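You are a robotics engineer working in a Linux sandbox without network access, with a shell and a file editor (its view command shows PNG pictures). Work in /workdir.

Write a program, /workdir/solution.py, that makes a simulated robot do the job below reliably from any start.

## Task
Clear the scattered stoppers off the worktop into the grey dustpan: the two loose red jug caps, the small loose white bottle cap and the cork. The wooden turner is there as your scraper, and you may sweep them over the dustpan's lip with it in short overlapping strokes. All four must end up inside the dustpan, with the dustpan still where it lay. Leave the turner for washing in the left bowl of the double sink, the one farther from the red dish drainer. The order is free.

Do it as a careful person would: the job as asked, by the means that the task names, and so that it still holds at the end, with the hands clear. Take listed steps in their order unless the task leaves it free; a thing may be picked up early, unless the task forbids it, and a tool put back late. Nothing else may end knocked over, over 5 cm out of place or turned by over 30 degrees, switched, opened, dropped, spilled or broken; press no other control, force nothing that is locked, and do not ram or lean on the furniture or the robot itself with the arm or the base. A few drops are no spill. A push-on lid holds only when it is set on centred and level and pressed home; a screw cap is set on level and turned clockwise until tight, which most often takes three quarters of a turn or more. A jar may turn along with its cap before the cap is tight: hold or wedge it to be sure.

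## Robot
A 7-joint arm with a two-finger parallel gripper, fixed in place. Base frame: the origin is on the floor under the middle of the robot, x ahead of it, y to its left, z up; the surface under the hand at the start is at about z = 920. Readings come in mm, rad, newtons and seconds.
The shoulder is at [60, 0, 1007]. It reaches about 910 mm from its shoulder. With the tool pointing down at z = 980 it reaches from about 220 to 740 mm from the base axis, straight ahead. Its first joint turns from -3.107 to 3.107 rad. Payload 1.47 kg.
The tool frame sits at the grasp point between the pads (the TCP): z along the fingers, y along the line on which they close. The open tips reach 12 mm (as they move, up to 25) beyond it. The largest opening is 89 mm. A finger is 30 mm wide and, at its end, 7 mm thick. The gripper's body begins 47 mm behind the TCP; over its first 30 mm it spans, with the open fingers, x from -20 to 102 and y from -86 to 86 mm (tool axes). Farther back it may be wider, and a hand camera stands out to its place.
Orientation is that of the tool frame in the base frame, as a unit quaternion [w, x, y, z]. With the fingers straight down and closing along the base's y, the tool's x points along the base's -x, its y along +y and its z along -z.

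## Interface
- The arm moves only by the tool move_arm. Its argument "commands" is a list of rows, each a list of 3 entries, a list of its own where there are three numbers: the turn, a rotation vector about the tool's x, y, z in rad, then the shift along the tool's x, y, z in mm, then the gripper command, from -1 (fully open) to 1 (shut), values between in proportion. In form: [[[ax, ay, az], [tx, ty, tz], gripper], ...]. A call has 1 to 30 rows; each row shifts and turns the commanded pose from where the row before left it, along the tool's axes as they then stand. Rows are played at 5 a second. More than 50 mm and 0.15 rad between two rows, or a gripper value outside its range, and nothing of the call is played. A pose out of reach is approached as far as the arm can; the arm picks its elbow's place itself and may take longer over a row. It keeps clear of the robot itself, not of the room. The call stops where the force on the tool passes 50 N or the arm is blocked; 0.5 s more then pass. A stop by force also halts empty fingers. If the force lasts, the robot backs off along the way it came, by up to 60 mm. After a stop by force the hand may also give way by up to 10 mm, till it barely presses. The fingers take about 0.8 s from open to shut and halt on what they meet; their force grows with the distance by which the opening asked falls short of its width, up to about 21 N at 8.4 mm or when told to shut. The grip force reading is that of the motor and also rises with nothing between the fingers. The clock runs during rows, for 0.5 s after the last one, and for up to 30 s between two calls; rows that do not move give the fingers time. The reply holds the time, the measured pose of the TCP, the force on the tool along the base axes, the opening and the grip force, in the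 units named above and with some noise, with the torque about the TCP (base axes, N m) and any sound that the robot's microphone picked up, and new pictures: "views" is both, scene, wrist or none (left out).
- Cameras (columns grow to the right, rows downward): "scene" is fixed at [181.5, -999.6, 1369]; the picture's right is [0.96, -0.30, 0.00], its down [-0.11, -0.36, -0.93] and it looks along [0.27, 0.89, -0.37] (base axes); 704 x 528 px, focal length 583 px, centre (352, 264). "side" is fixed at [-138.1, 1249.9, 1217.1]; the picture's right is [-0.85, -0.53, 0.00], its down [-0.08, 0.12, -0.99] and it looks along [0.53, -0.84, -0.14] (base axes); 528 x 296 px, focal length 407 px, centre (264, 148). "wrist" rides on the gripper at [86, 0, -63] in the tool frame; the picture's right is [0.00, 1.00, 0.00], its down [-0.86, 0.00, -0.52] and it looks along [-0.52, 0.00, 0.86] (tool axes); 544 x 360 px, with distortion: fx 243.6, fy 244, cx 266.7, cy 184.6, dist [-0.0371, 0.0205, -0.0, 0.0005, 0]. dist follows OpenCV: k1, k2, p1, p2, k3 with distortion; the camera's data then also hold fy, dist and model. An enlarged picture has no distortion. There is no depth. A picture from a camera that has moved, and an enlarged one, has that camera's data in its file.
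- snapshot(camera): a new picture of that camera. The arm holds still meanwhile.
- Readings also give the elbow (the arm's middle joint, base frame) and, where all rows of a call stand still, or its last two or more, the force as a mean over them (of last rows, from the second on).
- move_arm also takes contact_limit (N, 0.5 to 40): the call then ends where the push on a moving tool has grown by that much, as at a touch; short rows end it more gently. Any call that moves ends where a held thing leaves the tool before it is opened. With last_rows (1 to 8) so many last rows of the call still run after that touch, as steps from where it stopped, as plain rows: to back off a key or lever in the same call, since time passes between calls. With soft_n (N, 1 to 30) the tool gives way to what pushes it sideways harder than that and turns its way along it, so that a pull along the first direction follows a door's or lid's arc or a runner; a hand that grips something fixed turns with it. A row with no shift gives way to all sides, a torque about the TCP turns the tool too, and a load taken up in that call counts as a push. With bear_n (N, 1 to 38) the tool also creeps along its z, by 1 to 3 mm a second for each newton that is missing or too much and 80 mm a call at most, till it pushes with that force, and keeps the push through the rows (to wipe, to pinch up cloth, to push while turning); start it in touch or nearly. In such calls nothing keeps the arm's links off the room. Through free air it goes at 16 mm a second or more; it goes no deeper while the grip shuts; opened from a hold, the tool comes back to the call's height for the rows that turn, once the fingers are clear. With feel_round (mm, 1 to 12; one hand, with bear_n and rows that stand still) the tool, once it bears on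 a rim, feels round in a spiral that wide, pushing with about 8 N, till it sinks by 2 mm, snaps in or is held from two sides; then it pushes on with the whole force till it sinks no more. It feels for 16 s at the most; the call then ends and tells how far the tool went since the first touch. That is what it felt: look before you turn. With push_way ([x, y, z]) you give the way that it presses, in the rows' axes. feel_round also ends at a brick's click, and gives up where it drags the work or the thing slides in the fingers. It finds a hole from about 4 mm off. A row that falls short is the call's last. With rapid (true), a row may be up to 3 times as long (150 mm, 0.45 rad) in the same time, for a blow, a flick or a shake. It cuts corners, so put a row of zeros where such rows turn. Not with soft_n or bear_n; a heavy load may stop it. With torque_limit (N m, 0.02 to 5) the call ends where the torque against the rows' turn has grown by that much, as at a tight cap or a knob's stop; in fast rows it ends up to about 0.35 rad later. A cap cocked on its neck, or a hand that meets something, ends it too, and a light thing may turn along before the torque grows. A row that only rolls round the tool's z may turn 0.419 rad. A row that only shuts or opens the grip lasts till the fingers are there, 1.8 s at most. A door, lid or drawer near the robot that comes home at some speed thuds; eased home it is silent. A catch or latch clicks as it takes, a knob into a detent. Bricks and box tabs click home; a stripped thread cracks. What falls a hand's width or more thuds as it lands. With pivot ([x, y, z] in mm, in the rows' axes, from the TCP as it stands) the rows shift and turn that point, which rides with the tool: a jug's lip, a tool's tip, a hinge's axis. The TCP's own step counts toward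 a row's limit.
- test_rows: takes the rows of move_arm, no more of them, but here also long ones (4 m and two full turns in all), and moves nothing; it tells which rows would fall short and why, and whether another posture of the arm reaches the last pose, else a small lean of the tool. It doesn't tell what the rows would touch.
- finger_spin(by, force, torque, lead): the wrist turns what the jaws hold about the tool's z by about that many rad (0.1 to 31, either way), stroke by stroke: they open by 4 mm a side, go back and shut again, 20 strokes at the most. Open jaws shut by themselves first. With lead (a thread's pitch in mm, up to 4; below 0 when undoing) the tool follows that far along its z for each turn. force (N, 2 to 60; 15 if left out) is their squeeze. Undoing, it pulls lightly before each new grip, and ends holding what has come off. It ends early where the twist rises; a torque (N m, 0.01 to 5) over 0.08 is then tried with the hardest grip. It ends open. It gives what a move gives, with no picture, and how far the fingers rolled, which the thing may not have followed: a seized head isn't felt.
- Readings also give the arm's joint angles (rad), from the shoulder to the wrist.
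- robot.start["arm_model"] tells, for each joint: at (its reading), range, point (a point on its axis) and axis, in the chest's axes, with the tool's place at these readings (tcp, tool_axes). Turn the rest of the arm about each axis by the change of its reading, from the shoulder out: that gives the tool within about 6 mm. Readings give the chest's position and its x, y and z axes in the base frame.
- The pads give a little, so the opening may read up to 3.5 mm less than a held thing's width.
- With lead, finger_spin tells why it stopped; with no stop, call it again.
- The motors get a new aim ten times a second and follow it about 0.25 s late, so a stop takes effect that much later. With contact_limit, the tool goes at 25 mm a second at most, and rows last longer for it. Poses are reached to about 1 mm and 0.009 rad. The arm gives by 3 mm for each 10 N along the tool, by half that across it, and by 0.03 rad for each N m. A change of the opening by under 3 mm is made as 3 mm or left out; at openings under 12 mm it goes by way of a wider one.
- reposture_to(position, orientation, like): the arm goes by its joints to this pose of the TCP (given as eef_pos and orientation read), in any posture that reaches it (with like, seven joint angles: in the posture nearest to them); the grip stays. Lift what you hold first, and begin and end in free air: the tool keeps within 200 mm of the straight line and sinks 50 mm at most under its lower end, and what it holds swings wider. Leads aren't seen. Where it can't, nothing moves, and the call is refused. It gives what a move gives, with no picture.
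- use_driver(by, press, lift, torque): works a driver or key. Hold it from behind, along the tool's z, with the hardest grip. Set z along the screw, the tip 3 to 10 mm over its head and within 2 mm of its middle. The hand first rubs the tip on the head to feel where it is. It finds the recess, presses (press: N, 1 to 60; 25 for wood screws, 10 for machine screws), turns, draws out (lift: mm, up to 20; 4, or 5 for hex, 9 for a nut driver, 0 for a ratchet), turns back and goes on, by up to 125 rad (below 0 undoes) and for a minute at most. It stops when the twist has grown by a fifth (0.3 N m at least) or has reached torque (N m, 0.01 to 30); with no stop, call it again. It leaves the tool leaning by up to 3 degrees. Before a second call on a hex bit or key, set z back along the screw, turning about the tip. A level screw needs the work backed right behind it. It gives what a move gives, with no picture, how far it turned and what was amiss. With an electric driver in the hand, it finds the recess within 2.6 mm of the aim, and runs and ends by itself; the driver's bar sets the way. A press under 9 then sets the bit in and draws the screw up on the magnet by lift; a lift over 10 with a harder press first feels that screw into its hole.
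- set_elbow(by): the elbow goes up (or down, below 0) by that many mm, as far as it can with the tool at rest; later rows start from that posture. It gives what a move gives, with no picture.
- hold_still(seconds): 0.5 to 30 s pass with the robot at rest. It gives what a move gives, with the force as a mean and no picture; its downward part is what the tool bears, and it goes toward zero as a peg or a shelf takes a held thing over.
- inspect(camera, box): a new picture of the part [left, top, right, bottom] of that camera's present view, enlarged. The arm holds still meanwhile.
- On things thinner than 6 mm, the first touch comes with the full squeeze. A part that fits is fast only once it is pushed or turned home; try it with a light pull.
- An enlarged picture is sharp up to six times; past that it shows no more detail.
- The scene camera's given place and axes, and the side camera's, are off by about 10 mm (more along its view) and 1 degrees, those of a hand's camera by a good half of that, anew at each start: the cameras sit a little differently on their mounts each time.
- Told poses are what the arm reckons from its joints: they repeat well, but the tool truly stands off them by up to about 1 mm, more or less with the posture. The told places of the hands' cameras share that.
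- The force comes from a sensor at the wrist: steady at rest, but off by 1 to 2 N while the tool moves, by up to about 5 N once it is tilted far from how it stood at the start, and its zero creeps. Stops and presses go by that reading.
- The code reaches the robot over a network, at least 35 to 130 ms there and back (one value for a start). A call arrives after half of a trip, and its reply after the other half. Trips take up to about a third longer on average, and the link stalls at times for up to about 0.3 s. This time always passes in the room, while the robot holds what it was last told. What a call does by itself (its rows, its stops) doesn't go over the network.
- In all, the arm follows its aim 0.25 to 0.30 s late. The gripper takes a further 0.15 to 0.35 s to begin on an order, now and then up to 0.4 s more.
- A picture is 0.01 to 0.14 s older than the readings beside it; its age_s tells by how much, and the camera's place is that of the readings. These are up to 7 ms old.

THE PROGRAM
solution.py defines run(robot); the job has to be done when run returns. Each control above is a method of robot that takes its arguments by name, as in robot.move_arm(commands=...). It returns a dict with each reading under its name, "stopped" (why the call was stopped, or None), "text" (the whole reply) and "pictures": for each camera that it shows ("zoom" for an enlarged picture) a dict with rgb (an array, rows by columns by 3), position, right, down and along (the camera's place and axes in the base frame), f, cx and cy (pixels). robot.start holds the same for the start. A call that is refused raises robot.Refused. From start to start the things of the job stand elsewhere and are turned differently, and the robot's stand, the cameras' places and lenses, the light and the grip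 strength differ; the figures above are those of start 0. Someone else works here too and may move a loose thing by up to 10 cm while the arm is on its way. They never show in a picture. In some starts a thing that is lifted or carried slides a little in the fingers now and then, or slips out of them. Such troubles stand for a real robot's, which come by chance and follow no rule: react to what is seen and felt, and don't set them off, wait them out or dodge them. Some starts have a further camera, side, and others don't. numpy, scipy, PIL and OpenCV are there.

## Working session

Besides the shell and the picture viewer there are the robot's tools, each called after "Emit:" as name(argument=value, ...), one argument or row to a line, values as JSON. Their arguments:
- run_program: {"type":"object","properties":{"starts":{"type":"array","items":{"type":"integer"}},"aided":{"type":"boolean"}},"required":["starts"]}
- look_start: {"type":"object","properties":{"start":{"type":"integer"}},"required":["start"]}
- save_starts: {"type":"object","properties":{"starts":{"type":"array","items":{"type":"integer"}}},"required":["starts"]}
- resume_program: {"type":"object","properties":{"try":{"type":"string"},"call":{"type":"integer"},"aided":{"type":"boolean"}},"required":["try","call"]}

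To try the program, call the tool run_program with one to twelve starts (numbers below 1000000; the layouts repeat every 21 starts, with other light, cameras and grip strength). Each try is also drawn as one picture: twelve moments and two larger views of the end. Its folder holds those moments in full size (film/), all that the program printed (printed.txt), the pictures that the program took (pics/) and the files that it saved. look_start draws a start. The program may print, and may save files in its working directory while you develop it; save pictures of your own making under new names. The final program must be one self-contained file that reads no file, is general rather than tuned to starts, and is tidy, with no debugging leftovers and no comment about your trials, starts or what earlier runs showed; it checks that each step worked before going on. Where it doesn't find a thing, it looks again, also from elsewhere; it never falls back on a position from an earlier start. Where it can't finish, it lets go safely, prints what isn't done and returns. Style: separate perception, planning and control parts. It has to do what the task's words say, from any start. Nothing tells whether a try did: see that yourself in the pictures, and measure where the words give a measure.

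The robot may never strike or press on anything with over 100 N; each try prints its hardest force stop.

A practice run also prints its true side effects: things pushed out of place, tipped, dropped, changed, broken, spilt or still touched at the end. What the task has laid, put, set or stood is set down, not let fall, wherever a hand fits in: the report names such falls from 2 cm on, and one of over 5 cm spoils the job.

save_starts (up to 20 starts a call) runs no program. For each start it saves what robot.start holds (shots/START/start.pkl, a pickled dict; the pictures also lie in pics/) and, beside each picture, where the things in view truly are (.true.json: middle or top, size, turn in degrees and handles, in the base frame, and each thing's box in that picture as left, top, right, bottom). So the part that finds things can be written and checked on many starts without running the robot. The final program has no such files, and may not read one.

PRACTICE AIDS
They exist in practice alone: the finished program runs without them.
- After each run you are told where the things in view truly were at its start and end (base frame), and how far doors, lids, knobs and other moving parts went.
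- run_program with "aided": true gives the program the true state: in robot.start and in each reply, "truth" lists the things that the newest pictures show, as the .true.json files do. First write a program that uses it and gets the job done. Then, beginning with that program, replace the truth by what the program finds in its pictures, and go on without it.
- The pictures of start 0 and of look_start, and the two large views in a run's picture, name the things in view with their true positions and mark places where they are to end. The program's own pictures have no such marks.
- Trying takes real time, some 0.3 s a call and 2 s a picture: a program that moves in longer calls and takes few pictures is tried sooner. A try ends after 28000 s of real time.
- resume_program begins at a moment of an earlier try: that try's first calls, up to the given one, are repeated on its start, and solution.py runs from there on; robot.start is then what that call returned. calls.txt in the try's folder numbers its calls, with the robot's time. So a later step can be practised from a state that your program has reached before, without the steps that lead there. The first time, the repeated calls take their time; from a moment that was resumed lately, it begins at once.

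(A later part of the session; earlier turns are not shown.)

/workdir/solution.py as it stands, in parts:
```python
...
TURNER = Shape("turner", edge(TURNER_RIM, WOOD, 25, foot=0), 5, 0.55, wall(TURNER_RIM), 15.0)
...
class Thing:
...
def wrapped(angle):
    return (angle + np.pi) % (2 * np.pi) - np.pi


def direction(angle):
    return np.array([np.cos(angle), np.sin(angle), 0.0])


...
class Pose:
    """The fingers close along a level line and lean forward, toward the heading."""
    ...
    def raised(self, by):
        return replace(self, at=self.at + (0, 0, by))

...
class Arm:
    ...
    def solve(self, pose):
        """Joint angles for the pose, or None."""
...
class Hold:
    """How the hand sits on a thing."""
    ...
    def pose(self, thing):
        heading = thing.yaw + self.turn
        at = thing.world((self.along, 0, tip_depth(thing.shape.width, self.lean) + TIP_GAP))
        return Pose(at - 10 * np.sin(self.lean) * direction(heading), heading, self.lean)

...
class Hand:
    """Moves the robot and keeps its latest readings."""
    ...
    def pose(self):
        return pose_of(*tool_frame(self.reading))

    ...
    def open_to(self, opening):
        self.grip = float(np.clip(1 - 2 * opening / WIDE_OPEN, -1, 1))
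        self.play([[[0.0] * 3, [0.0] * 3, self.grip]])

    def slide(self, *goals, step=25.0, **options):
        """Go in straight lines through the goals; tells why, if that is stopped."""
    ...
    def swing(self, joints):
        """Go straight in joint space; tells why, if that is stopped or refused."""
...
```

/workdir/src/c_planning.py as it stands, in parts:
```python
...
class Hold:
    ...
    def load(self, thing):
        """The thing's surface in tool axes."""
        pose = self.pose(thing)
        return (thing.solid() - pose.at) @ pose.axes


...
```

```bash
cd /workdir; cat src/d_control.py; cat dev_tail.py; cat dev_x.py
```

```text
# ----------------------------------------------------------------------------
# Control
# ----------------------------------------------------------------------------

BUMP = 8.0              # N; ends a move on which nothing should be met
TOUCH = 4.0             # N; ends the last stretch of a descent
MAX_SURVEYS = 6
MAX_STEPS = 45


class Hand:
    """Moves the robot and keeps its latest readings."""

    def __init__(self, robot):
        self.robot, self.reading, self.arm = robot, robot.start, Arm(robot.start)
        self.mount, self.grip = np.zeros(6), -1.0
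        self.load = None    # the held thing's surface in tool axes

    @property
    def pose(self):
        return pose_of(*tool_frame(self.reading))

    @property
    def joints(self):
        return np.array(self.reading["joint angles"], float)

    @property
    def opening(self):
        return self.reading["gripper_width"]

    def look(self):
        picture = self.robot.snapshot(camera="wrist")["pictures"]["wrist"]
        return View(picture, self.reading, self.mount, self.load)

    def play(self, rows, **options):
        self.reading = self.robot.move_arm(commands=rows, **options)
        return self.reading["stopped"]

    def open_to(self, opening):
        self.grip = float(np.clip(1 - 2 * opening / WIDE_OPEN, -1, 1))
        self.play([[[0.0] * 3, [0.0] * 3, self.grip]])

    def slide(self, *goals, step=25.0, **options):
        """Go in straight lines through the goals; tells why, if that is stopped."""
        (at, axes), rows = tool_frame(self.reading), []
        for goal in goals:
            turn = Rotation.from_matrix(axes.T @ goal.axes).as_rotvec()
            count = 1 + int(max(np.linalg.norm(goal.at - at) / step, np.linalg.norm(turn) / 0.1))
            for _ in range(count):
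                rows.append([(turn / count).tolist(), (axes.T @ (goal.at - at) / count).tolist(), self.grip])
                axes = axes @ Rotation.from_rotvec(turn / count).as_matrix()
            at = goal.at
        for first in range(0, len(rows), 30):
            if self.play(rows[first:first + 30], **options):
                break
        return self.reading["stopped"]

    def swing(self, joints):
        """Go straight in joint space; tells why, if that is stopped or refused."""
        count = 1 + int(np.abs(joints - self.joints).max() / 1.2)
        for between in np.linspace(self.joints, joints, count + 1)[1:]:
            at, axes = self.arm.forward(between)[:2]
            x, y, z, w = Rotation.from_matrix(axes).as_quat().tolist()
            try:
                self.reading = self.robot.reposture_to(position=at.tolist(), orientation=[w, x, y, z],
                                                       like=between.tolist())
            except self.robot.Refused as refusal:
                return str(refusal)
            if self.reading["stopped"]:
                break
        return self.reading["stopped"]

    def lower(self, approach):
        """Go down the approach till something is touched; gives how far over its end that was."""
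        if not self.slide(approach.above, approach.end.raised(LAST_STRETCH), contact_limit=BUMP):
            below = 8.0 if approach.thing.z == TOP else 16.0
            self.slide(approach.end.raised(-below), step=2.0, contact_limit=TOUCH)
        return self.pose.at[2] - approach.end.at[2]

    def rise(self, approach, goal):
        """Come straight up out of the approach, and go on to the goal."""
        here = self.pose
        return self.slide(here.raised(max(approach.above.at[2] - here.at[2], 0)), goal)

    def holds(self, thing):
        return 0.5 * thing.shape.width < self.opening < thing.shape.width + 18


class Job:
    """The steps of the job, each checked before the next is begun."""

    def __init__(self, robot):
        self.hand, self.scene = Hand(robot), Scene()
        self.arm = self.hand.arm
        self.surveys = 0
        self.stuck = 0      # setbacks since the last step that worked

    def planner(self, thing=None):
        return Planner(self.arm, self.scene, thing, whim=3.0 * max(self.stuck - 1, 0))

    def travel(self, goal):
        hand = self.hand
        here = hand.pose
        if np.linalg.norm(here.at - goal.at) < 12 and np.abs(here.axes - goal.axes).max() < 0.05:
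            return
        for joints in self.planner().route(hand.joints, goal, hand.opening, hand.load):
            if np.abs(joints - hand.joints).max() > 0.02 and (stop := hand.swing(joints)):
                raise Setback(f"the arm did not get through: {stop}")

    def survey(self):
        """Look over the whole worktop, each time from other places."""
        poses, views = survey_poses(self.arm, self.surveys, self.hand.pose), []
        self.surveys += 1
        for pose in poses:
            try:
                self.travel(pose)
            except Setback:
                continue
            views.append(self.hand.look())
        if len(views) < 3:
            raise Setback("the worktop could not be looked over")
        self.hand.mount = calibrate(views)
        self.scene.survey(views)

    def recheck(self, thing):
        """Look whether the thing is where it was thought to be; gives it as now seen."""
        seen = self.scene.review(self.hand.look(), thing)
        if distance(seen, thing) > 20 or not thing.shape.is_round and abs(wrapped(seen.yaw - thing.yaw)) > 0.2:
            raise Setback(f"the {thing.shape.name} has moved")
        return seen

    def line_up(self, approach, name):
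        if approach is None:
            raise Setback(f"there is no room for the hand with the {name}")
        self.travel(approach.hover)
        return approach

    def take(self, thing):
        """Shut the fingers on the thing, with their tips just over what it lies on."""
        hand, name = self.hand, thing.shape.name
        first = self.planner(thing).take(thing)
        if first is None and (pose := self.planner().overlook(thing)):
            self.travel(pose)
        else:
            self.line_up(first, name)
        thing = self.recheck(thing)
        take = self.line_up(self.planner(thing).take(thing), name)
        opening, lean = thing.shape.width + TAKE_SPARE, take.hold.lean
        hand.open_to(opening)
        swing_down = tip_depth(thing.shape.width, lean) + TIP_GAP - tip_depth(opening, lean)
        height = hand.lower(take) + swing_down
        if height < 5:
            hand.slide(take.end.raised(max(height, -2.0)))
            hand.open_to(0)
            if hand.holds(thing):
                return take
            hand.open_to(opening)
        hand.rise(take, take.hover)
        raise Setback(f"the fingers did not get round the {name}")

    def lift(self, take):
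        self.scene.forget(take.thing)
        self.hand.load = take.hold.load(take.thing)
        self.hand.rise(take, self.planner().approach(take.thing, take.hold, CARRY_HEIGHT).hover)

    def check_hold(self, take):
        """If the thing has left the fingers, it is sought under the hand first."""
        hand, shape = self.hand, take.thing.shape
        hand.open_to(0)
        if not hand.holds(take.thing):
            hand.load, here = None, hand.pose
            guess = Thing(shape, here.at[:2], here.heading - take.hold.turn, checked=True)
            self.scene.note(shape, [guess] if self.scene.on_worktop(guess) else [])
            raise Setback(f"the {shape.name} slipped out of the fingers")

    def put(self, put):
        """Set the held thing down, and let go once it is felt to stand."""
        hand, thing = self.hand, put.thing
        height = hand.lower(put)
        if not hand.holds(thing) or height > (12 if thing.z == TOP else 25):
            hand.rise(put, put.hover)
            raise Setback(f"the {thing.shape.name} did not get down to its place")
        hand.open_to(max(hand.opening, thing.shape.width) + RELEASE_SPARE)
        hand.load, placed = None, replace(thing, checked=True)
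        self.scene.note(thing.shape, [placed])
        hand.rise(put, put.hover)
        hand.open_to(WIDE_OPEN)
        return placed

    def deliver(self, take):
        """Bring the held thing to where it belongs."""
        thing = take.thing
        if thing.shape.is_round:
            self.line_up(self.planner().put(thing, take.hold), thing.shape.name)
            self.recheck(self.scene.pan)
        return self.put(self.line_up(self.planner().put(thing, take.hold), thing.shape.name))

    def move(self, thing):
        """Take the thing, deliver it and look at it there; if it can't be delivered, put it back."""
        take = self.take(thing)
        self.lift(take)
        for _ in range(3):
            self.check_hold(take)
            try:
                placed = self.deliver(take)
            except Setback as setback:
                self.count(setback)
                continue
            if not self.scene.is_cleared(self.scene.review(self.hand.look(), placed)):
                raise Setback(f"the {thing.shape.name} did not stay where it was put")
            return
        self.check_hold(take)
        self.travel(take.hover)
        self.put(take)
        raise Setback(f"the {thing.shape.name} was put back")

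    def let_go(self):
        """Set down whatever is held right where the hand is."""
        hand = self.hand
        if hand.load is not None:
            start = hand.pose
            hand.slide(start.raised(BOWL_FLOOR - start.at[2]), step=3.0, contact_limit=TOUCH)
            hand.open_to(hand.opening + RELEASE_SPARE)
            hand.load = None
            hand.slide(start)

    def count(self, setback):
        print(f"Setback: {setback}.")
        self.stuck += 1

    def confirm(self):
        """Have a last close look into the pan."""
        pose = self.planner().overlook(self.scene.pan)
        if pose is None:
            raise Setback("there is no room to look into the dustpan")
        self.travel(pose)
        self.scene.review(self.hand.look(), self.scene.pan)
        return not self.scene.undone()

    def work(self):
        hand, scene = self.hand, self.scene
        for _ in range(MAX_STEPS):
            waiting = scene.waiting()
            try:
                if hand.grip > -1:
                    hand.open_to(WIDE_OPEN)
                if self.stuck < 2 * len(waiting):
                    self.move(waiting[self.stuck // 2])
                    self.stuck = 0
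                elif not scene.undone():
                    if self.confirm():
                        return
                elif self.surveys < MAX_SURVEYS:
                    self.stuck = 0
                    self.survey()
                else:
                    return
            except Setback as setback:
                self.count(setback)
                self.let_go()

    def finish(self):
        """Free the hand, bring it clear of everything and tell what is left undone."""
        self.let_go()
        try:
            self.travel(self.arm.high_pose(np.clip(self.arm.bearing(self.hand.pose.at), -1.2, 1.4)))
        except Setback as setback:
            self.count(setback)
        for shape in self.scene.undone():
            print(f"Not done: the {shape.name} is not in the {'dustpan' if shape.is_round else BOWL.name}.")
        if not self.scene.undone():
            print("Done: the stoppers are in the dustpan and the turner is in the left sink bowl.")


def run(robot):
    job = Job(robot)
    try:
        job.work()
    finally:
        job.finish()


import pickle, time
_out=open('out.txt','w',buffering=1); _looks=[]
def _p(*a): print(*a,file=_out)
np.set_printoptions(precision=1,suppress=True,linewidth=200)
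def _wrap(cls,name,after):
    f=getattr(cls,name)
    def g(self,*a,**k):
        r=f(self,*a,**k); after(self,r,*a,**k); return r
    setattr(cls,name,g)
def _th(t): return '%s(%.0f,%.0f%s) %.2f'%(t.shape.name[:3],*t.xy,'' if t.shape.is_round else ',%.0f'%np.degrees(t.yaw),t.score)
def _look(h,v): _looks.append(dict(rgb=v.rgb,position=v.told_place,right=v.told_axes[:,0],down=v.told_axes[:,1],along=v.told_axes[:,2],f=v.lens[0,0],fy=v.lens[1,1],cx=v.lens[0,2],cy=v.lens[1,2],dist=v.dist,reading={k:x for k,x in h.reading.items() if k!='pictures'},load=h.load,mount=h.mount))
_wrap(Hand,'look',_look)
_wrap(Hand,'lower',lambda h,r,a:_p('  lower',a.thing.shape.name,'L%.0f'%np.degrees(a.hold.lean),'lee %.0f'%a.leeway,'h %.1f'%r,'dxy',(h.pose.at-a.end.at)[:2],'F',h.reading['force'],'w',h.opening,'t',h.reading['t'],'' if h.reading['stopped'] else 'NO TOUCH'))
_wrap(Hand,'open_to',lambda h,r,w: _p('  shut',h.opening,h.reading['grasp_force'],'z %.1f'%h.pose.at[2],h.reading['force']) if w==0 else None)
_wrap(Hand,'play',lambda h,r,*a,**k: _p('  STOP',r,h.reading['text'][-300:]) if r and 'as much as was asked' not in r else None)
_wrap(Hand,'swing',lambda h,r,q: _p('  SWING',r,q,h.joints) if r or np.abs(q-h.joints).max()>.06 else None)
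_wrap(Scene,'survey',lambda s,r,v:_p('survey',_th(s.bowl),*[_th(t) for k in s.sightings.values() for t in k]))
_wrap(Scene,'review',lambda s,r,v,sub:_p('review #%d'%(len(_looks)-1),_th(sub),'->',_th(r),'|',*[_th(t) for k in s.sightings.values() for t in k if t.checked and t is not r and t.shape.is_round]))
_wrap(Job,'count',lambda j,r,s:_p('SETBACK #%d'%(len(_looks)-1),s,'t',j.hand.reading['t']))
_run=run
def run(robot):
    t=time.time()
    try: _run(robot)
    finally:
        pickle.dump(_looks,open('log.pkl','wb')); _p('real %.0f'%(time.time()-t))

def run(robot):
    hand=Hand(robot); hand.grip=0.076; ims=[]
    c=dict(position=np.array([181.5,-999.6,1369]),right=np.array([.96,-.3,0]),down=np.array([-.11,-.36,-.93]),along=np.array([.27,.89,-.37]))
    def zoom():
        d=hand.pose.at-(0,0,15)-c['position']; z=d@c['along']; u=352+583*(d@c['right'])/z; v=264+583*(d@c['down'])/z
        a=robot.inspect(camera='scene',box=[int(u-50),int(v-25),int(u+50),int(v+25)])['pictures']['zoom']['rgb']
        b=robot.snapshot(camera='wrist')['pictures']['wrist']['rgb']
        ims.append(np.hstack([cv2.resize(a,(600,300)),cv2.resize(b[150:350,167:367],(300,300))])[:,:,::-1])
        print(hand.reading['t'],hand.opening,hand.pose.at,hand.reading['force'],hand.reading['ft_torque'],hand.reading['stopped'])
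    zoom(); hand.open_to(0); zoom()
    hand.slide(hand.pose.raised(40)); zoom()
    for i in range(5):
        hand.reading=robot.hold_still(seconds=6); zoom()
    cv2.imwrite('x.png',np.vstack([np.hstack(ims[i:i+2]) for i in range(0,8,2)]))
```

View /workdir/runs/013_start0/x.png

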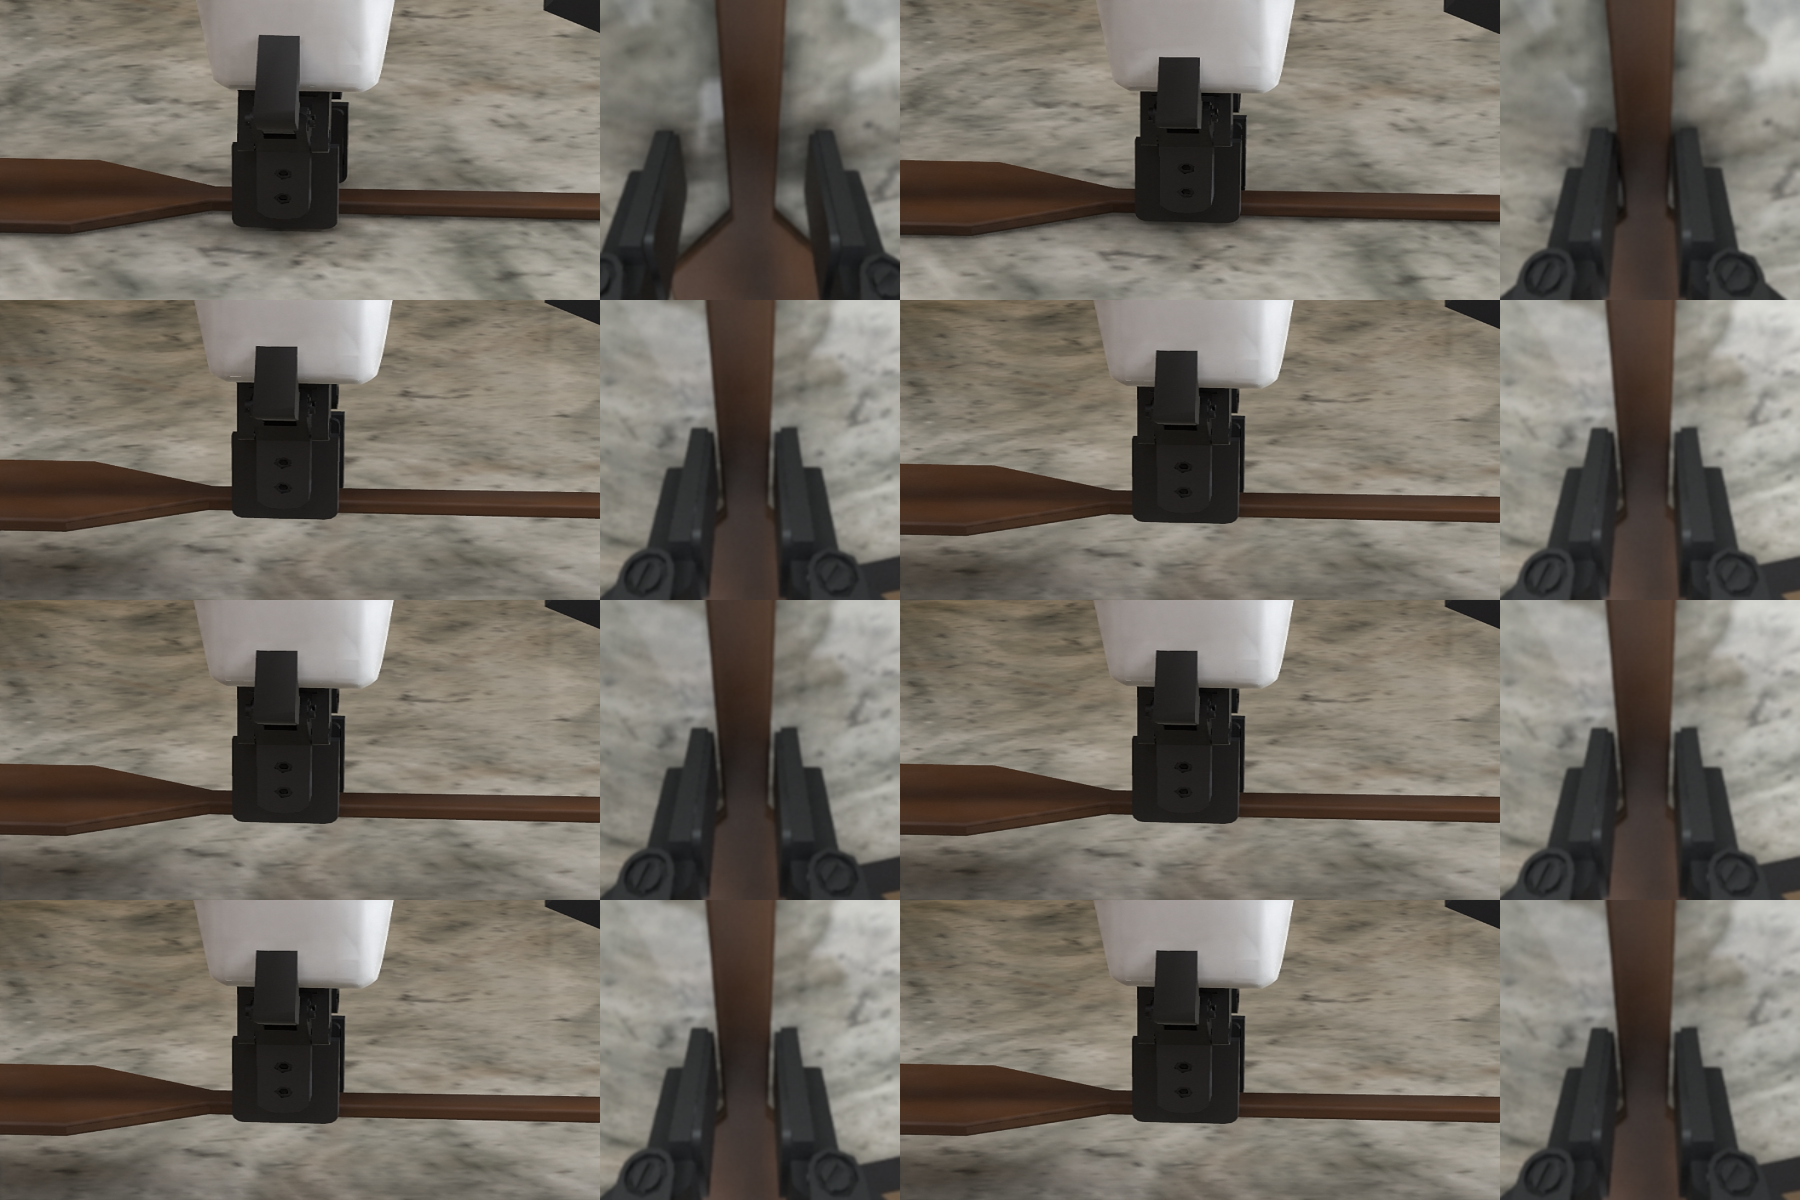

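```bash
cd /workdir; ls runs/012_start0 runs/012_start0/film; tail -25 runs/012_start0/calls.txt | cut -c1-330; cat runs/012_start0/out.txt | tail -20; cat runs/013_start0/printed.txt
```

```text
runs/012_start0:
calls.txt
film
film.png
log.pkl
out.txt
pics
printed.txt
solution.py

runs/012_start0/film:
00_0s.png
01_16s.png
02_40s.png
03_60s.png
04_80s.png
05_92s.png
06_110s.png
07_124s.png
08_152s.png
09_185s.png
10_207s.png
11_248s.png
116 213.0 s reposture_to
117 213.1 s snapshot
118 214.4 s reposture_to
119 214.5 s snapshot
120 215.8 s reposture_to
121 215.9 s snapshot
122 217.2 s reposture_to
123 217.3 s snapshot
124 219.4 s reposture_to
125 219.4 s snapshot
126 220.7 s reposture_to
127 220.8 s snapshot
128 222.9 s reposture_to
129 223.0 s snapshot
130 225.1 s reposture_to
131 225.2 s snapshot
132 227.3 s reposture_to
133 227.4 s snapshot
134 228.7 s reposture_to
135 228.8 s snapshot
136 244.5 s reposture_to
137 244.6 s snapshot
138 245.8 s reposture_to
139 245.9 s snapshot
140 248.3 s reposture_to
review #22 cor(510,679) 0.00 -> cor(509,683) 0.98 | red(503,630) 0.99 red(427,609) 0.91 whi(392,662) 0.99 whi(326,707) 0.73
review #23 tur(486,-70,159) 0.95 -> tur(487,-70,159) 0.96 | red(503,630) 0.99 red(427,609) 0.91 whi(392,662) 0.99 whi(326,707) 0.73 cor(509,683) 0.98
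  lower turner L0 lee 16 h -1.8 dxy [-0.1  0.2] F [-0.2, 0.0, 0.3] w 41.1 t 188.0 
  shut 20.1 21.1 z 946.2 [-0.1, -0.3, 1.1]
  shut 20.1 21.2 z 996.6 [-0.1, 0.1, -0.7]
  STOP stopped in row 8: the held thing left the tool; the commanded pose is now the measured one .028, 1.047, 1.066]
elbow: [273.8, -125.0, 1171.0]
joints allow a turn about the tool's z of: [2.269, -4.538]
chest position: [-0.1, 0.0, 1007.0]
chest axes: [[1.0, 0.0, 0.0], [0.0, 1.0, 0.0], [0.0, 0.0, 1.0]]
stopped in row 8: the held thing left the tool; the commanded pose is now the measured one
  lower turner L0 lee 16 h 85.0 dxy [ 0.2 -0.1] F [-0.2, -0.3, -0.1] w 0.0 t 203.8 
SETBACK #23 the turner did not get down to its place t 206.1
  shut 0.0 11.8 z 1002.2 [-0.1, 0.1, -0.2]
SETBACK #23 the turner slipped out of the fingers t 206.9
survey lef(643,-370,-0) 0.75 dus(449,680,-75) 0.87 red(505,632) 0.91 red(430,612) 0.91 whi(326,707) 0.73 whi(395,662) 0.95 cor(511,685) 0.87 tur(627,-371,87) 0.93 tur(292,78,92) 0.59 sin(543,-287) 0.89
  SWING None [ 1.2  0.2  0.   1.6 -0.   0.8  0. ] [ 1.3  0.2 -0.1  1.6  0.   0.8 -0. ]
SETBACK #35 the white cap is not where it was expected t 244.5
review #36 dus(449,680,-75) 0.87 -> dus(450,680,-75) 0.91 | red(505,630) 0.99 red(429,610) 0.98 whi(394,661) 0.99 cor(511,682) 0.98
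real 461
188.8 41.1 [461.4 -60.6 945. ] [-0.3, 0.1, -0.2] [0.0, -0.04, -0.01] None
190.3 20.1 [461.3 -60.4 946.1] [-0.8, -0.2, 1.3] [0.09, 0.13, 0.01] None
191.6 20.1 [460.2 -60.2 985.2] [-0.3, 0.3, -1.0] [-0.02, -0.04, -0.02] None
198.4 20.1 [460.6 -60.4 985.5] [-0.3, 0.1, -0.7] [0.01, -0.05, -0.02] None
205.2 20.1 [460.6 -60.4 985.5] [-0.3, 0.2, -0.6] [-0.01, -0.04, -0.01] None
212.0 20.1 [460.6 -60.4 985.5] [-0.1, 0.1, -0.8] [0.0, -0.02, -0.02] None
218.8 20.1 [460.6 -60.4 985.5] [-0.2, 0.2, -0.7] [-0.01, -0.02, -0.02] None
225.6 20.1 [460.6 -60.4 985.5] [-0.3, -0.1, -0.7] [0.02, -0.04, -0.02] None
```

```bash
cd /workdir; sed -n 98,116p runs/012_start0/calls.txt; cat shots/0/*wrist*.true.json 2>/dev/null | head -5; ls shots/0 shots/0/pics; python3 -c "
import json,glob
for f in glob.glob('shots/0/pics/*scene*.true.json')+glob.glob('shots/0/*scene*.true.json'):
    d=json.load(open(f))
    for t in (d if isinstance(d,list) else d.get('things',d)): print(t)
"
```

```text
98 175.5 s snapshot
99 178.1 s reposture_to
100 178.2 s snapshot
101 180.3 s move_arm
102 185.3 s move_arm
103 188.0 s move_arm
104 188.8 s move_arm
105 190.3 s move_arm
106 191.5 s move_arm
107 192.4 s move_arm
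108 194.3 s reposture_to
109 195.9 s reposture_to
110 203.8 s move_arm
111 206.1 s move_arm
112 206.9 s move_arm
113 208.7 s move_arm
114 210.8 s reposture_to
115 210.9 s snapshot
116 213.0 s reposture_to
shots/0:
pics
start.pkl

shots/0/pics:
000_scene.json
000_scene.png
000_scene.true.json
000_side.json
000_side.png
000_side.true.json
000_wrist.json
000_wrist.png
000_wrist.true.json
{'name': 'lid', 'centre': [440.0, 200.0, 927.0], 'size': [45.0, 44.0, 14.0], 'yaw': -90.0, 'tilt': 0, 'foot_top_z': [920.0, 934.0], 'box': [290, 245, 310, 257]}
{'name': 'dustpan', 'centre': [450.0, 680.0, 952.0], 'size': [343.0, 245.0, 64.0], 'yaw': -76.0, 'tilt': 0, 'foot_top_z': [920.0, 984.0], 'handles': [[420.0, 795.0, 969.0]], 'box': [222, 170, 331, 220]}
{'name': 'lid', 'centre': [550.0, 130.0, 927.0], 'size': [45.0, 44.0, 14.0], 'yaw': -90.0, 'tilt': 0, 'foot_top_z': [920.0, 934.0], 'box': [346, 250, 367, 263]}
{'name': 'lid', 'centre': [420.0, 90.0, 928.0], 'size': [32.0, 32.0, 16.0], 'yaw': -90.0, 'tilt': 0, 'foot_top_z': [920.0, 936.0], 'box': [295, 262, 310, 275]}
{'name': 'bottle cork', 'centre': [650.0, 100.0, 935.0], 'size': [24.0, 24.0, 30.0], 'yaw': -175.0, 'tilt': 0, 'foot_top_z': [920.0, 950.0], 'box': [398, 245, 409, 261]}
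{'name': 'wooden turner', 'centre': [486.0, -73.0, 923.0], 'size': [68.0, 297.0, 7.0], 'yaw': 69.0, 'tilt': 0, 'foot_top_z': [920.0, 927.0], 'box': [277, 287, 438, 306]}
{'name': 'left sink bowl', 'top': [643.0, -379.0, 705.0], 'size': [305.0, 323.0], 'yaw': -90.0}
```

View /workdir/runs/012_start0/film/10_207s.png

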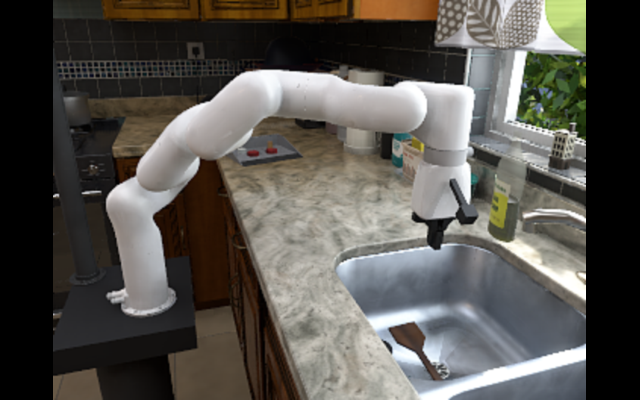

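```bash
cd /workdir; cat > dev_x.py <<'EOF'


def run(robot):
    hand=Hand(robot); hand.grip=1.0; ims=[]
    np.set_printoptions(precision=1,suppress=True,linewidth=200)
    c=dict(position=np.array([181.5,-999.6,1369]),right=np.array([.96,-.3,0]),down=np.array([-.11,-.36,-.93]),along=np.array([.27,.89,-.37]))
    def zoom():
        d=hand.pose.at-(0,0,15)-c['position']; z=d@c['along']; u=352+583*(d@c['right'])/z; v=264+583*(d@c['down'])/z
        a=robot.inspect(camera='scene',box=[int(u-100),int(v-75),int(u+100),min(527,int(v+75))])['pictures']['zoom']['rgb']
        b=robot.snapshot(camera='wrist')['pictures']['wrist']['rgb']
        ims.append(np.hstack([cv2.resize(a,(400,300)),cv2.resize(b,(450,300))])[:,:,::-1])
    def say(): print(hand.reading['t'],hand.opening,hand.pose.at,hand.reading['force'],hand.reading['ft_torque'],hand.reading['stopped'])
    zoom(); say(); print(np.degrees(hand.pose.heading))
    p=hand.pose
    for z in (900,870,850,835,825,815,805,795,785,770,755,740):
        hand.slide(p.raised(z-p.at[2]),contact_limit=4); say()
        if z in (870,835,815,795,770): zoom()
        if hand.opening<5: break
    while len(ims)%2: zoom()
    cv2.imwrite('x.png',np.vstack([np.hstack(ims[i:i+2]) for i in range(0,len(ims),2)]))
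EOF
cat src/*.py dev_x.py > solution.py
```

```text
(no output)
```

Emit:
resume_program(
  try="012_start0",
  call=109,
)

```text
start 0: the program ran to its end; ended at 201 s after 5 calls; force stops 0; side effects: none; picture: runs/014_start0/film.png
truly, at the start (base frame, mm): lid middle [440.0, 200.0, 927.0], turned -90.0 degrees; dustpan middle [450.0, 680.0, 952.0], turned -76.0 degrees; lid middle [550.0, 130.0, 927.0], turned -90.0 degrees; lid middle [420.0, 90.0, 928.0], turned -90.0 degrees; bottle cork middle [650.0, 100.0, 935.0], turned -175.0 degrees; wooden turner middle [486.0, -73.0, 923.0], turned 69.0 degrees; left sink bowl top [643.0, -379.0, 705.0], turned -90.0 degrees
truly, at the end (base frame, mm): lid middle [429.0, 608.0, 931.0], turned -60.0 degrees; dustpan middle [450.0, 680.0, 952.0], turned -76.0 degrees; lid middle [504.0, 629.0, 931.0], turned -48.0 degrees; lid middle [395.0, 660.0, 931.0], turned 25.0 degrees; bottle cork middle [509.0, 680.0, 939.0], turned -111.0 degrees; wooden turner middle [486.0, -71.0, 923.0], turned 69.0 degrees; left sink bowl top [643.0, -379.0, 705.0], turned -90.0 degrees; sink plug middle [542.0, -289.0, 719.0], turned -90.0 degrees; dish liquid bottle middle [873.0, -237.0, 1044.0], turned -107.0 degrees; tap spout middle [847.0, -521.0, 1020.0], turned to 0.0 degrees (shut 0.0, open 80.0); tap lever middle [908.0, -569.0, 1045.0], turned to 0.0 degrees (shut 0.0, open 28.0)
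truly, parts that move: cutlery cupboard right drawer slides from 0 (shut) to 420 (open) mm: 0 at the start, 0 to 0 on the way, 0 at the end; tap spout turns from 0 (shut) to 80 (open) degrees: 0 at the start, 0 to 0 on the way, 0 at the end; tap lever turns from 0 (shut) to 28 (open) degrees: 0 at the start, 0 to 0 on the way, 0 at the end
196.0 0.0 [ 624.7 -341.3 1001.6] [-0.2, 0.1, -0.6] [0.0, -0.04, 0.0] None
-93.24082115627098
200.9 0.0 [ 624.1 -340.7  900.7] [-0.1, 0.2, -0.3] [-0.01, -0.01, 0.0] None
```

```bash
cd /workdir; grep -E "lower|shut" runs/012_start0/out.txt; ls runs/014_start0 runs/014_start0/film; tail -12 runs/014_start0/calls.txt; cat runs/014_start0/printed.txt
```

```text
  lower red cap L10 lee 16 h -5.7 dxy [0.9 0.3] F [-0.5, 0.1, 3.3] w 71.1 t 49.7 NO TOUCH
  shut 44.7 21.0 z 945.9 [-1.4, -0.2, 3.3]
  shut 44.7 20.8 z 995.5 [-0.1, 0.3, -0.2]
  lower red cap L10 lee 16 h 3.7 dxy [ 0.1 -0. ] F [0.0, 0.0, 0.5] w 44.7 t 65.3 
  lower red cap L20 lee 16 h -5.5 dxy [1.1 0.1] F [-0.2, 0.1, 0.7] w 71.1 t 83.0 
  shut 44.1 20.7 z 947.6 [-0.1, 0.1, -0.3]
  shut 44.1 20.5 z 997.3 [-0.3, 0.1, -0.3]
  lower red cap L20 lee 16 h 3.8 dxy [0.4 0.6] F [-0.7, 0.0, 0.6] w 44.1 t 100.3 
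  lower white cap L20 lee 16 h -3.5 dxy [-0.   0.5] F [-0.4, -0.1, 0.8] w 57.9 t 120.8 
  shut 31.2 21.1 z 948.5 [0.0, 0.4, -0.2]
  shut 31.2 20.9 z 998.6 [-0.2, 0.2, -0.4]
  lower white cap L20 lee 13 h 2.9 dxy [-0.2 -0.2] F [-0.4, 0.1, 0.4] w 31.2 t 136.4 
  lower cork L35 lee 16 h -2.6 dxy [ 0.8 -0.1] F [-0.4, 0.4, 0.5] w 50.1 t 155.3 
  shut 23.7 21.3 z 949.1 [-0.2, 0.3, -0.1]
  shut 23.7 21.2 z 995.1 [-0.2, 0.2, 0.0]
  lower cork L35 lee 13 h 7.6 dxy [-0.2  0.9] F [-0.7, -0.1, 0.9] w 22.8 t 170.5 
  lower turner L0 lee 16 h -1.8 dxy [-0.1  0.2] F [-0.2, 0.0, 0.3] w 41.1 t 188.0 
  shut 20.1 21.1 z 946.2 [-0.1, -0.3, 1.1]
  shut 20.1 21.2 z 996.6 [-0.1, 0.1, -0.7]
  lower turner L0 lee 16 h 85.0 dxy [ 0.2 -0.1] F [-0.2, -0.3, -0.1] w 0.0 t 203.8 
  shut 0.0 11.8 z 1002.2 [-0.1, 0.1, -0.2]
runs/014_start0:
calls.txt
film
film.png
pics
printed.txt
solution.py
x.png

runs/014_start0/film:
00_188s.png
01_188s.png
02_188s.png
03_201s.png
04_201s.png
05_201s.png
06_201s.png
07_201s.png
08_201s.png
09_201s.png
10_201s.png
11_201s.png
103 188.0 s move_arm
104 188.8 s move_arm
105 190.3 s move_arm
106 191.6 s move_arm
107 192.5 s move_arm
108 194.4 s reposture_to
109 196.0 s reposture_to
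110 196.1 s inspect
111 196.2 s snapshot
112 200.9 s move_arm
113 201.0 s inspect
114 201.1 s snapshot
196.0 0.0 [ 624.7 -341.3 1001.6] [-0.2, 0.1, -0.6] [0.0, -0.04, 0.0] None
-93.24082115627098
200.9 0.0 [ 624.1 -340.7  900.7] [-0.1, 0.2, -0.3] [-0.01, -0.01, 0.0] None
```

View /workdir/runs/014_start0/film.png

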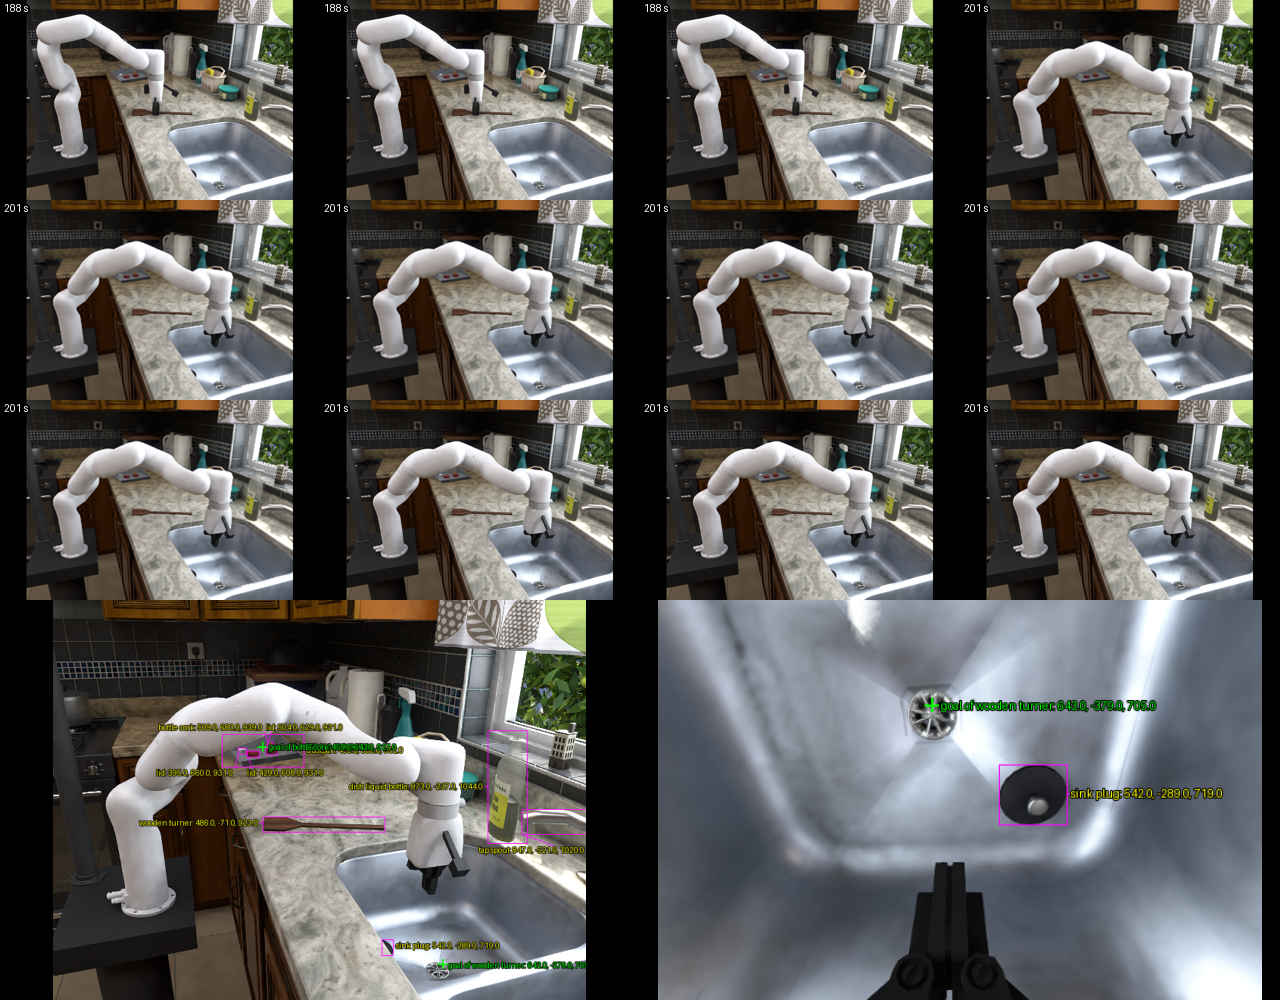

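```bash
cd /workdir; cat > dev_x.py <<'EOF'


def run(robot):
    hand=Hand(robot); hand.grip=0.076
    np.set_printoptions(precision=1,suppress=True,linewidth=200)
    def say(*a): print(*a,'|',hand.reading['t'],'w',hand.opening,'z %.1f'%hand.pose.at[2],hand.reading['force'],hand.reading['grasp_force'],hand.reading['stopped'])
    p=hand.pose; way=direction(np.radians(159))
    print(np.degrees(p.heading))
    def at(along,z): return replace(p,at=np.array([*(p.at+(along-28)*way)[:2],z]))
    for along in (28,20,10,0,-20,-50,-90,-130,36):
        hand.open_to(40); hand.slide(at(along,947)); hand.open_to(0); say('along',along)
    for z in (948,949,950,951,952,953):
        hand.open_to(40); hand.slide(at(10,z)); hand.open_to(0); say('z',z)
    hand.open_to(40)
EOF
cat src/*.py dev_x.py > solution.py
```

```text
(no output)
```

Emit:
resume_program(
  try="012_start0",
  call=104,
)

```text
start 0: the program ran to its end; ended at 247 s after 46 calls; force stops 0; side effects: none; picture: runs/015_start0/film.png
truly, at the start (base frame, mm): lid middle [440.0, 200.0, 927.0], turned -90.0 degrees; dustpan middle [450.0, 680.0, 952.0], turned -76.0 degrees; lid middle [550.0, 130.0, 927.0], turned -90.0 degrees; lid middle [420.0, 90.0, 928.0], turned -90.0 degrees; bottle cork middle [650.0, 100.0, 935.0], turned -175.0 degrees; wooden turner middle [486.0, -73.0, 923.0], turned 69.0 degrees; left sink bowl top [643.0, -379.0, 705.0], turned -90.0 degrees
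truly, at the end (base frame, mm): lid middle [429.0, 608.0, 931.0], turned -60.0 degrees; dustpan middle [450.0, 680.0, 952.0], turned -76.0 degrees; lid middle [504.0, 629.0, 931.0], turned -48.0 degrees; lid middle [395.0, 660.0, 931.0], turned 25.0 degrees; bottle cork middle [509.0, 680.0, 939.0], turned -111.0 degrees; wooden turner middle [487.0, -72.0, 923.0], turned 68.0 degrees; left sink bowl top [643.0, -379.0, 705.0], turned -90.0 degrees; cutlery cupboard right drawer middle [519.0, 186.0, 765.0], slid to 0.0 (shut 0.0, open 420.0); sink plug middle [542.0, -289.0, 719.0], turned -90.0 degrees; dish liquid bottle middle [873.0, -237.0, 1044.0], turned -107.0 degrees; dish paste tub middle [915.0, 12.0, 952.0], turned -90.0 degrees; lid middle [915.0, 12.0, 982.0], turned -90.0 degrees
truly, parts that move: cutlery cupboard right drawer slides from 0 (shut) to 420 (open) mm: 0 at the start, 0 to 0 on the way, 0 at the end
-20.97877962085367
along 28 | 192.0 w 20.1 z 947.3 [0.3, -0.1, 0.2] 20.5 None
along 20 | 195.7 w 20.1 z 946.8 [-0.2, 0.2, -0.2] 20.6 None
along 10 | 199.2 w 20.1 z 946.8 [-0.2, 0.2, -0.2] 20.2 None
along 0 | 202.9 w 20.1 z 946.8 [0.0, 0.1, -0.4] 21.0 None
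along -20 | 206.2 w 20.1 z 947.0 [-0.3, 0.1, -0.2] 21.0 None
along -50 | 209.9 w 20.1 z 947.7 [0.0, 0.0, -0.2] 21.0 None
along -90 | 213.9 w 20.1 z 947.8 [-0.5, -0.1, -0.2] 21.1 None
along -130 | 217.4 w 20.1 z 946.8 [-0.2, -0.2, -0.2] 20.9 None
along 36 | 222.5 w 20.1 z 946.4 [0.1, 0.2, -0.1] 20.3 None
z 948 | 226.4 w 20.1 z 947.6 [-0.2, -0.2, -0.2] 20.8 None
z 949 | 230.0 w 20.1 z 949.6 [0.2, -0.1, 0.1] 21.1 None
z 950 | 233.3 w 20.1 z 949.9 [0.1, -0.1, 0.1] 20.9 None
z 951 | 237.3 w 0.0 z 951.3 [-0.3, 0.1, 0.3] 15.0 None
z 952 | 241.2 w 0.0 z 952.1 [0.0, 0.0, -0.3] 16.8 None
z 953 | 245.3 w 0.0 z 952.9 [0.1, 0.0, -0.2] 17.2 None
```

```bash
cd /workdir; cat runs/015_start0/printed.txt
```

```text
-20.97877962085367
along 28 | 192.0 w 20.1 z 947.3 [0.3, -0.1, 0.2] 20.5 None
along 20 | 195.7 w 20.1 z 946.8 [-0.2, 0.2, -0.2] 20.6 None
along 10 | 199.2 w 20.1 z 946.8 [-0.2, 0.2, -0.2] 20.2 None
along 0 | 202.9 w 20.1 z 946.8 [0.0, 0.1, -0.4] 21.0 None
along -20 | 206.2 w 20.1 z 947.0 [-0.3, 0.1, -0.2] 21.0 None
along -50 | 209.9 w 20.1 z 947.7 [0.0, 0.0, -0.2] 21.0 None
along -90 | 213.9 w 20.1 z 947.8 [-0.5, -0.1, -0.2] 21.1 None
along -130 | 217.4 w 20.1 z 946.8 [-0.2, -0.2, -0.2] 20.9 None
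along 36 | 222.5 w 20.1 z 946.4 [0.1, 0.2, -0.1] 20.3 None
z 948 | 226.4 w 20.1 z 947.6 [-0.2, -0.2, -0.2] 20.8 None
z 949 | 230.0 w 20.1 z 949.6 [0.2, -0.1, 0.1] 21.1 None
z 950 | 233.3 w 20.1 z 949.9 [0.1, -0.1, 0.1] 20.9 None
z 951 | 237.3 w 0.0 z 951.3 [-0.3, 0.1, 0.3] 15.0 None
z 952 | 241.2 w 0.0 z 952.1 [0.0, 0.0, -0.3] 16.8 None
z 953 | 245.3 w 0.0 z 952.9 [0.1, 0.0, -0.2] 17.2 None
```

```bash
cd /workdir; cat > dev_x.py <<'EOF'


def run(robot):
    hand=Hand(robot); hand.grip=0.076
    np.set_printoptions(precision=1,suppress=True,linewidth=200)
    def truth():
        r=robot.snapshot(camera='scene')
        return [t for t in r['truth'] if 'turner' in t['name']][0]
    def say(*a):
        t=truth(); print(*a,'|',hand.reading['t'],'w',hand.opening,'rel z %.1f'%(t['centre'][2]-hand.pose.at[2]),'tilt',t['tilt'],t['foot_top_z'],hand.reading['stopped'])
        return hand.opening>5
    p=hand.pose; p=replace(p,at=np.array([*p.at[:2],946.2]))
    for n in range(4):
        t=truth(); yaw=np.radians(t['yaw']+90)
        p=Pose(np.array([*(np.array(t['centre'][:2])+28*direction(yaw)[:2]),946.2]),wrapped(yaw-np.pi),0.0)
        hand.open_to(46); hand.slide(p.raised(20),p); hand.open_to(0); say('shut')
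        hand.slide(p.raised(12),p.raised(52))
        ok=say('lift')
        for k in range(2):
            if ok: hand.swing(hand.arm.solve(Pose(p.at+(-20,200,70),p.heading+1.0,0.0))); ok=say('swing')
            if ok: hand.swing(hand.arm.solve(p.raised(200))); ok=say('swing')
            if ok: hand.slide(p.raised(20),contact_limit=8); ok=say('slow down')
        if ok: hand.slide(p); say('down')
        hand.open_to(46); hand.slide(hand.pose.raised(20))
EOF
cat src/*.py dev_x.py > solution.py
```

```text
(no output)
```

Emit:
resume_program(
  try="012_start0",
  call=104,
  aided=true,
)

```text
start 0: the program ran to its end; ended at 254 s after 58 calls; force stops 0; side effects: none; picture: runs/016_start0/film.png
truly, at the start (base frame, mm): lid middle [440.0, 200.0, 927.0], turned -90.0 degrees; dustpan middle [450.0, 680.0, 952.0], turned -76.0 degrees; lid middle [550.0, 130.0, 927.0], turned -90.0 degrees; lid middle [420.0, 90.0, 928.0], turned -90.0 degrees; bottle cork middle [650.0, 100.0, 935.0], turned -175.0 degrees; wooden turner middle [486.0, -73.0, 923.0], turned 69.0 degrees; left sink bowl top [643.0, -379.0, 705.0], turned -90.0 degrees
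truly, at the end (base frame, mm): lid middle [429.0, 608.0, 931.0], turned -60.0 degrees; dustpan middle [450.0, 680.0, 952.0], turned -76.0 degrees; lid middle [504.0, 629.0, 931.0], turned -48.0 degrees; lid middle [395.0, 660.0, 931.0], turned 25.0 degrees; bottle cork middle [509.0, 680.0, 939.0], turned -111.0 degrees; wooden turner middle [464.0, 161.0, 923.0], turned 128.0 degrees; left sink bowl top [643.0, -379.0, 705.0], turned -90.0 degrees; cutlery cupboard right drawer middle [519.0, 186.0, 765.0], slid to 0.0 (shut 0.0, open 420.0)
truly, parts that move: cutlery cupboard right drawer slides from 0 (shut) to 420 (open) mm: 0 at the start, 0 to 0 on the way, 0 at the end; cutlery cupboard left drawer slides from 0 (shut) to 420 (open) mm: 0 at the start, 0 to 0 on the way, 0 at the end
shut | 192.7 w 20.1 rel z -22.1 tilt 0 [920.0, 927.0] None
lift | 194.1 w 20.1 rel z -22.3 tilt 0 [972.0, 980.0] None
swing | 195.6 w 20.1 rel z -22.1 tilt 0 [990.0, 998.0] None
swing | 197.1 w 20.1 rel z -21.6 tilt 0 [1121.0, 1128.0] None
slow down | 205.1 w 20.1 rel z -21.9 tilt 0 [939.0, 946.0] None
swing | 206.9 w 0.0 rel z -93.0 tilt 0 [920.0, 927.0] the held thing left the tool; the commanded pose is now the measured one
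shut | 213.4 w 20.1 rel z -22.0 tilt 0 [920.0, 927.0] None
lift | 214.8 w 20.1 rel z -22.7 tilt 0 [971.0, 980.0] None
swing | 216.4 w 20.1 rel z -21.9 tilt 0 [990.0, 998.0] None
swing | 218.0 w 20.1 rel z -24.3 tilt 0 [1117.0, 1126.0] None
slow down | 223.5 w 0.0 rel z -102.9 tilt 0 [920.0, 927.0] stopped in row 6: the held thing left the tool; the commanded pose is now the measured one
shut | 229.9 w 20.1 rel z -22.2 tilt 0 [920.0, 927.0] None
lift | 231.3 w 20.1 rel z -22.5 tilt 0 [972.0, 981.0] None
swing | 233.8 w 20.1 rel z -23.2 tilt 0 [990.0, 997.0] None
swing | 236.2 w 20.1 rel z -25.3 tilt 1 [1115.0, 1128.0] None
slow down | 243.1 w 0.0 rel z -64.2 tilt 0 [920.0, 927.0] stopped in row 8: the held thing left the tool; the commanded pose is now the measured one
shut | 249.4 w 20.1 rel z -22.4 tilt 0 [920.0, 927.0] None
lift | 250.7 w 19.2 rel z -72.4 tilt 1 [920.0, 932.0] None
swing | 251.5 w 0.0 rel z -75.0 tilt 0 [920.0, 927.0] the held thing left the tool; the commanded pose is now the measured one
```

```bash
cd /workdir; cat runs/016_start0/printed.txt | head -3
```

```text
shut | 192.7 w 20.1 rel z -22.1 tilt 0 [920.0, 927.0] None
lift | 194.1 w 20.1 rel z -22.3 tilt 0 [972.0, 980.0] None
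swing | 195.6 w 20.1 rel z -22.1 tilt 0 [990.0, 998.0] None
```

```bash
cd /workdir; cat > dev_x.py <<'EOF'


def run(robot):
    hand=Hand(robot)
    out=open('out.txt','w',buffering=1)
    def truth():
        for cam in ('scene','wrist'):
            r=robot.snapshot(camera=cam); t=[t for t in r['truth'] if 'turner' in t['name']]
            if t: return t[0]
    def rel(): return truth()['centre'][2]-hand.pose.at[2]
    for n,(lean,gap) in enumerate([(0,0.5),(0,-1.2),(12,-0.5),(30,-0.5)]):
        t=truth(); yaw=np.radians(t['yaw']+90)
        if np.cos(yaw)>0: yaw+=np.pi
        th=Thing(TURNER,np.array(t['centre'][:2]),yaw)
        p=Hold(np.radians(lean),np.pi,28).pose(th).raised(gap-0.5); p.heading=wrapped(p.heading)
        hand.swing(hand.arm.solve(p.raised(60)))
        hand.open_to(46); hand.slide(p.raised(20),p.raised(3),p,step=8); hand.open_to(0); log=['%.1f'%rel(),'F%.0f'%hand.reading['force'][2]]
        hand.slide(p.raised(12),p.raised(40))
        for k in range(8):
            if hand.opening<5: break
            hand.swing(hand.arm.solve(Pose(p.at+((-20,200,70) if k%2==0 else (0,0,40)),p.heading+(0.8 if k%2==0 else 0),p.lean))); log.append('%.1f'%rel())
        print(lean,gap,*log,'LOST' if hand.opening<5 else 'ok',hand.reading['grasp_force'],file=out)
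        if hand.opening>5: hand.slide(p.raised(10),p.raised(1))
        hand.open_to(46); hand.slide(hand.pose.raised(40))
EOF
cat src/*.py dev_x.py > solution.py
```

```text
(no output)
```

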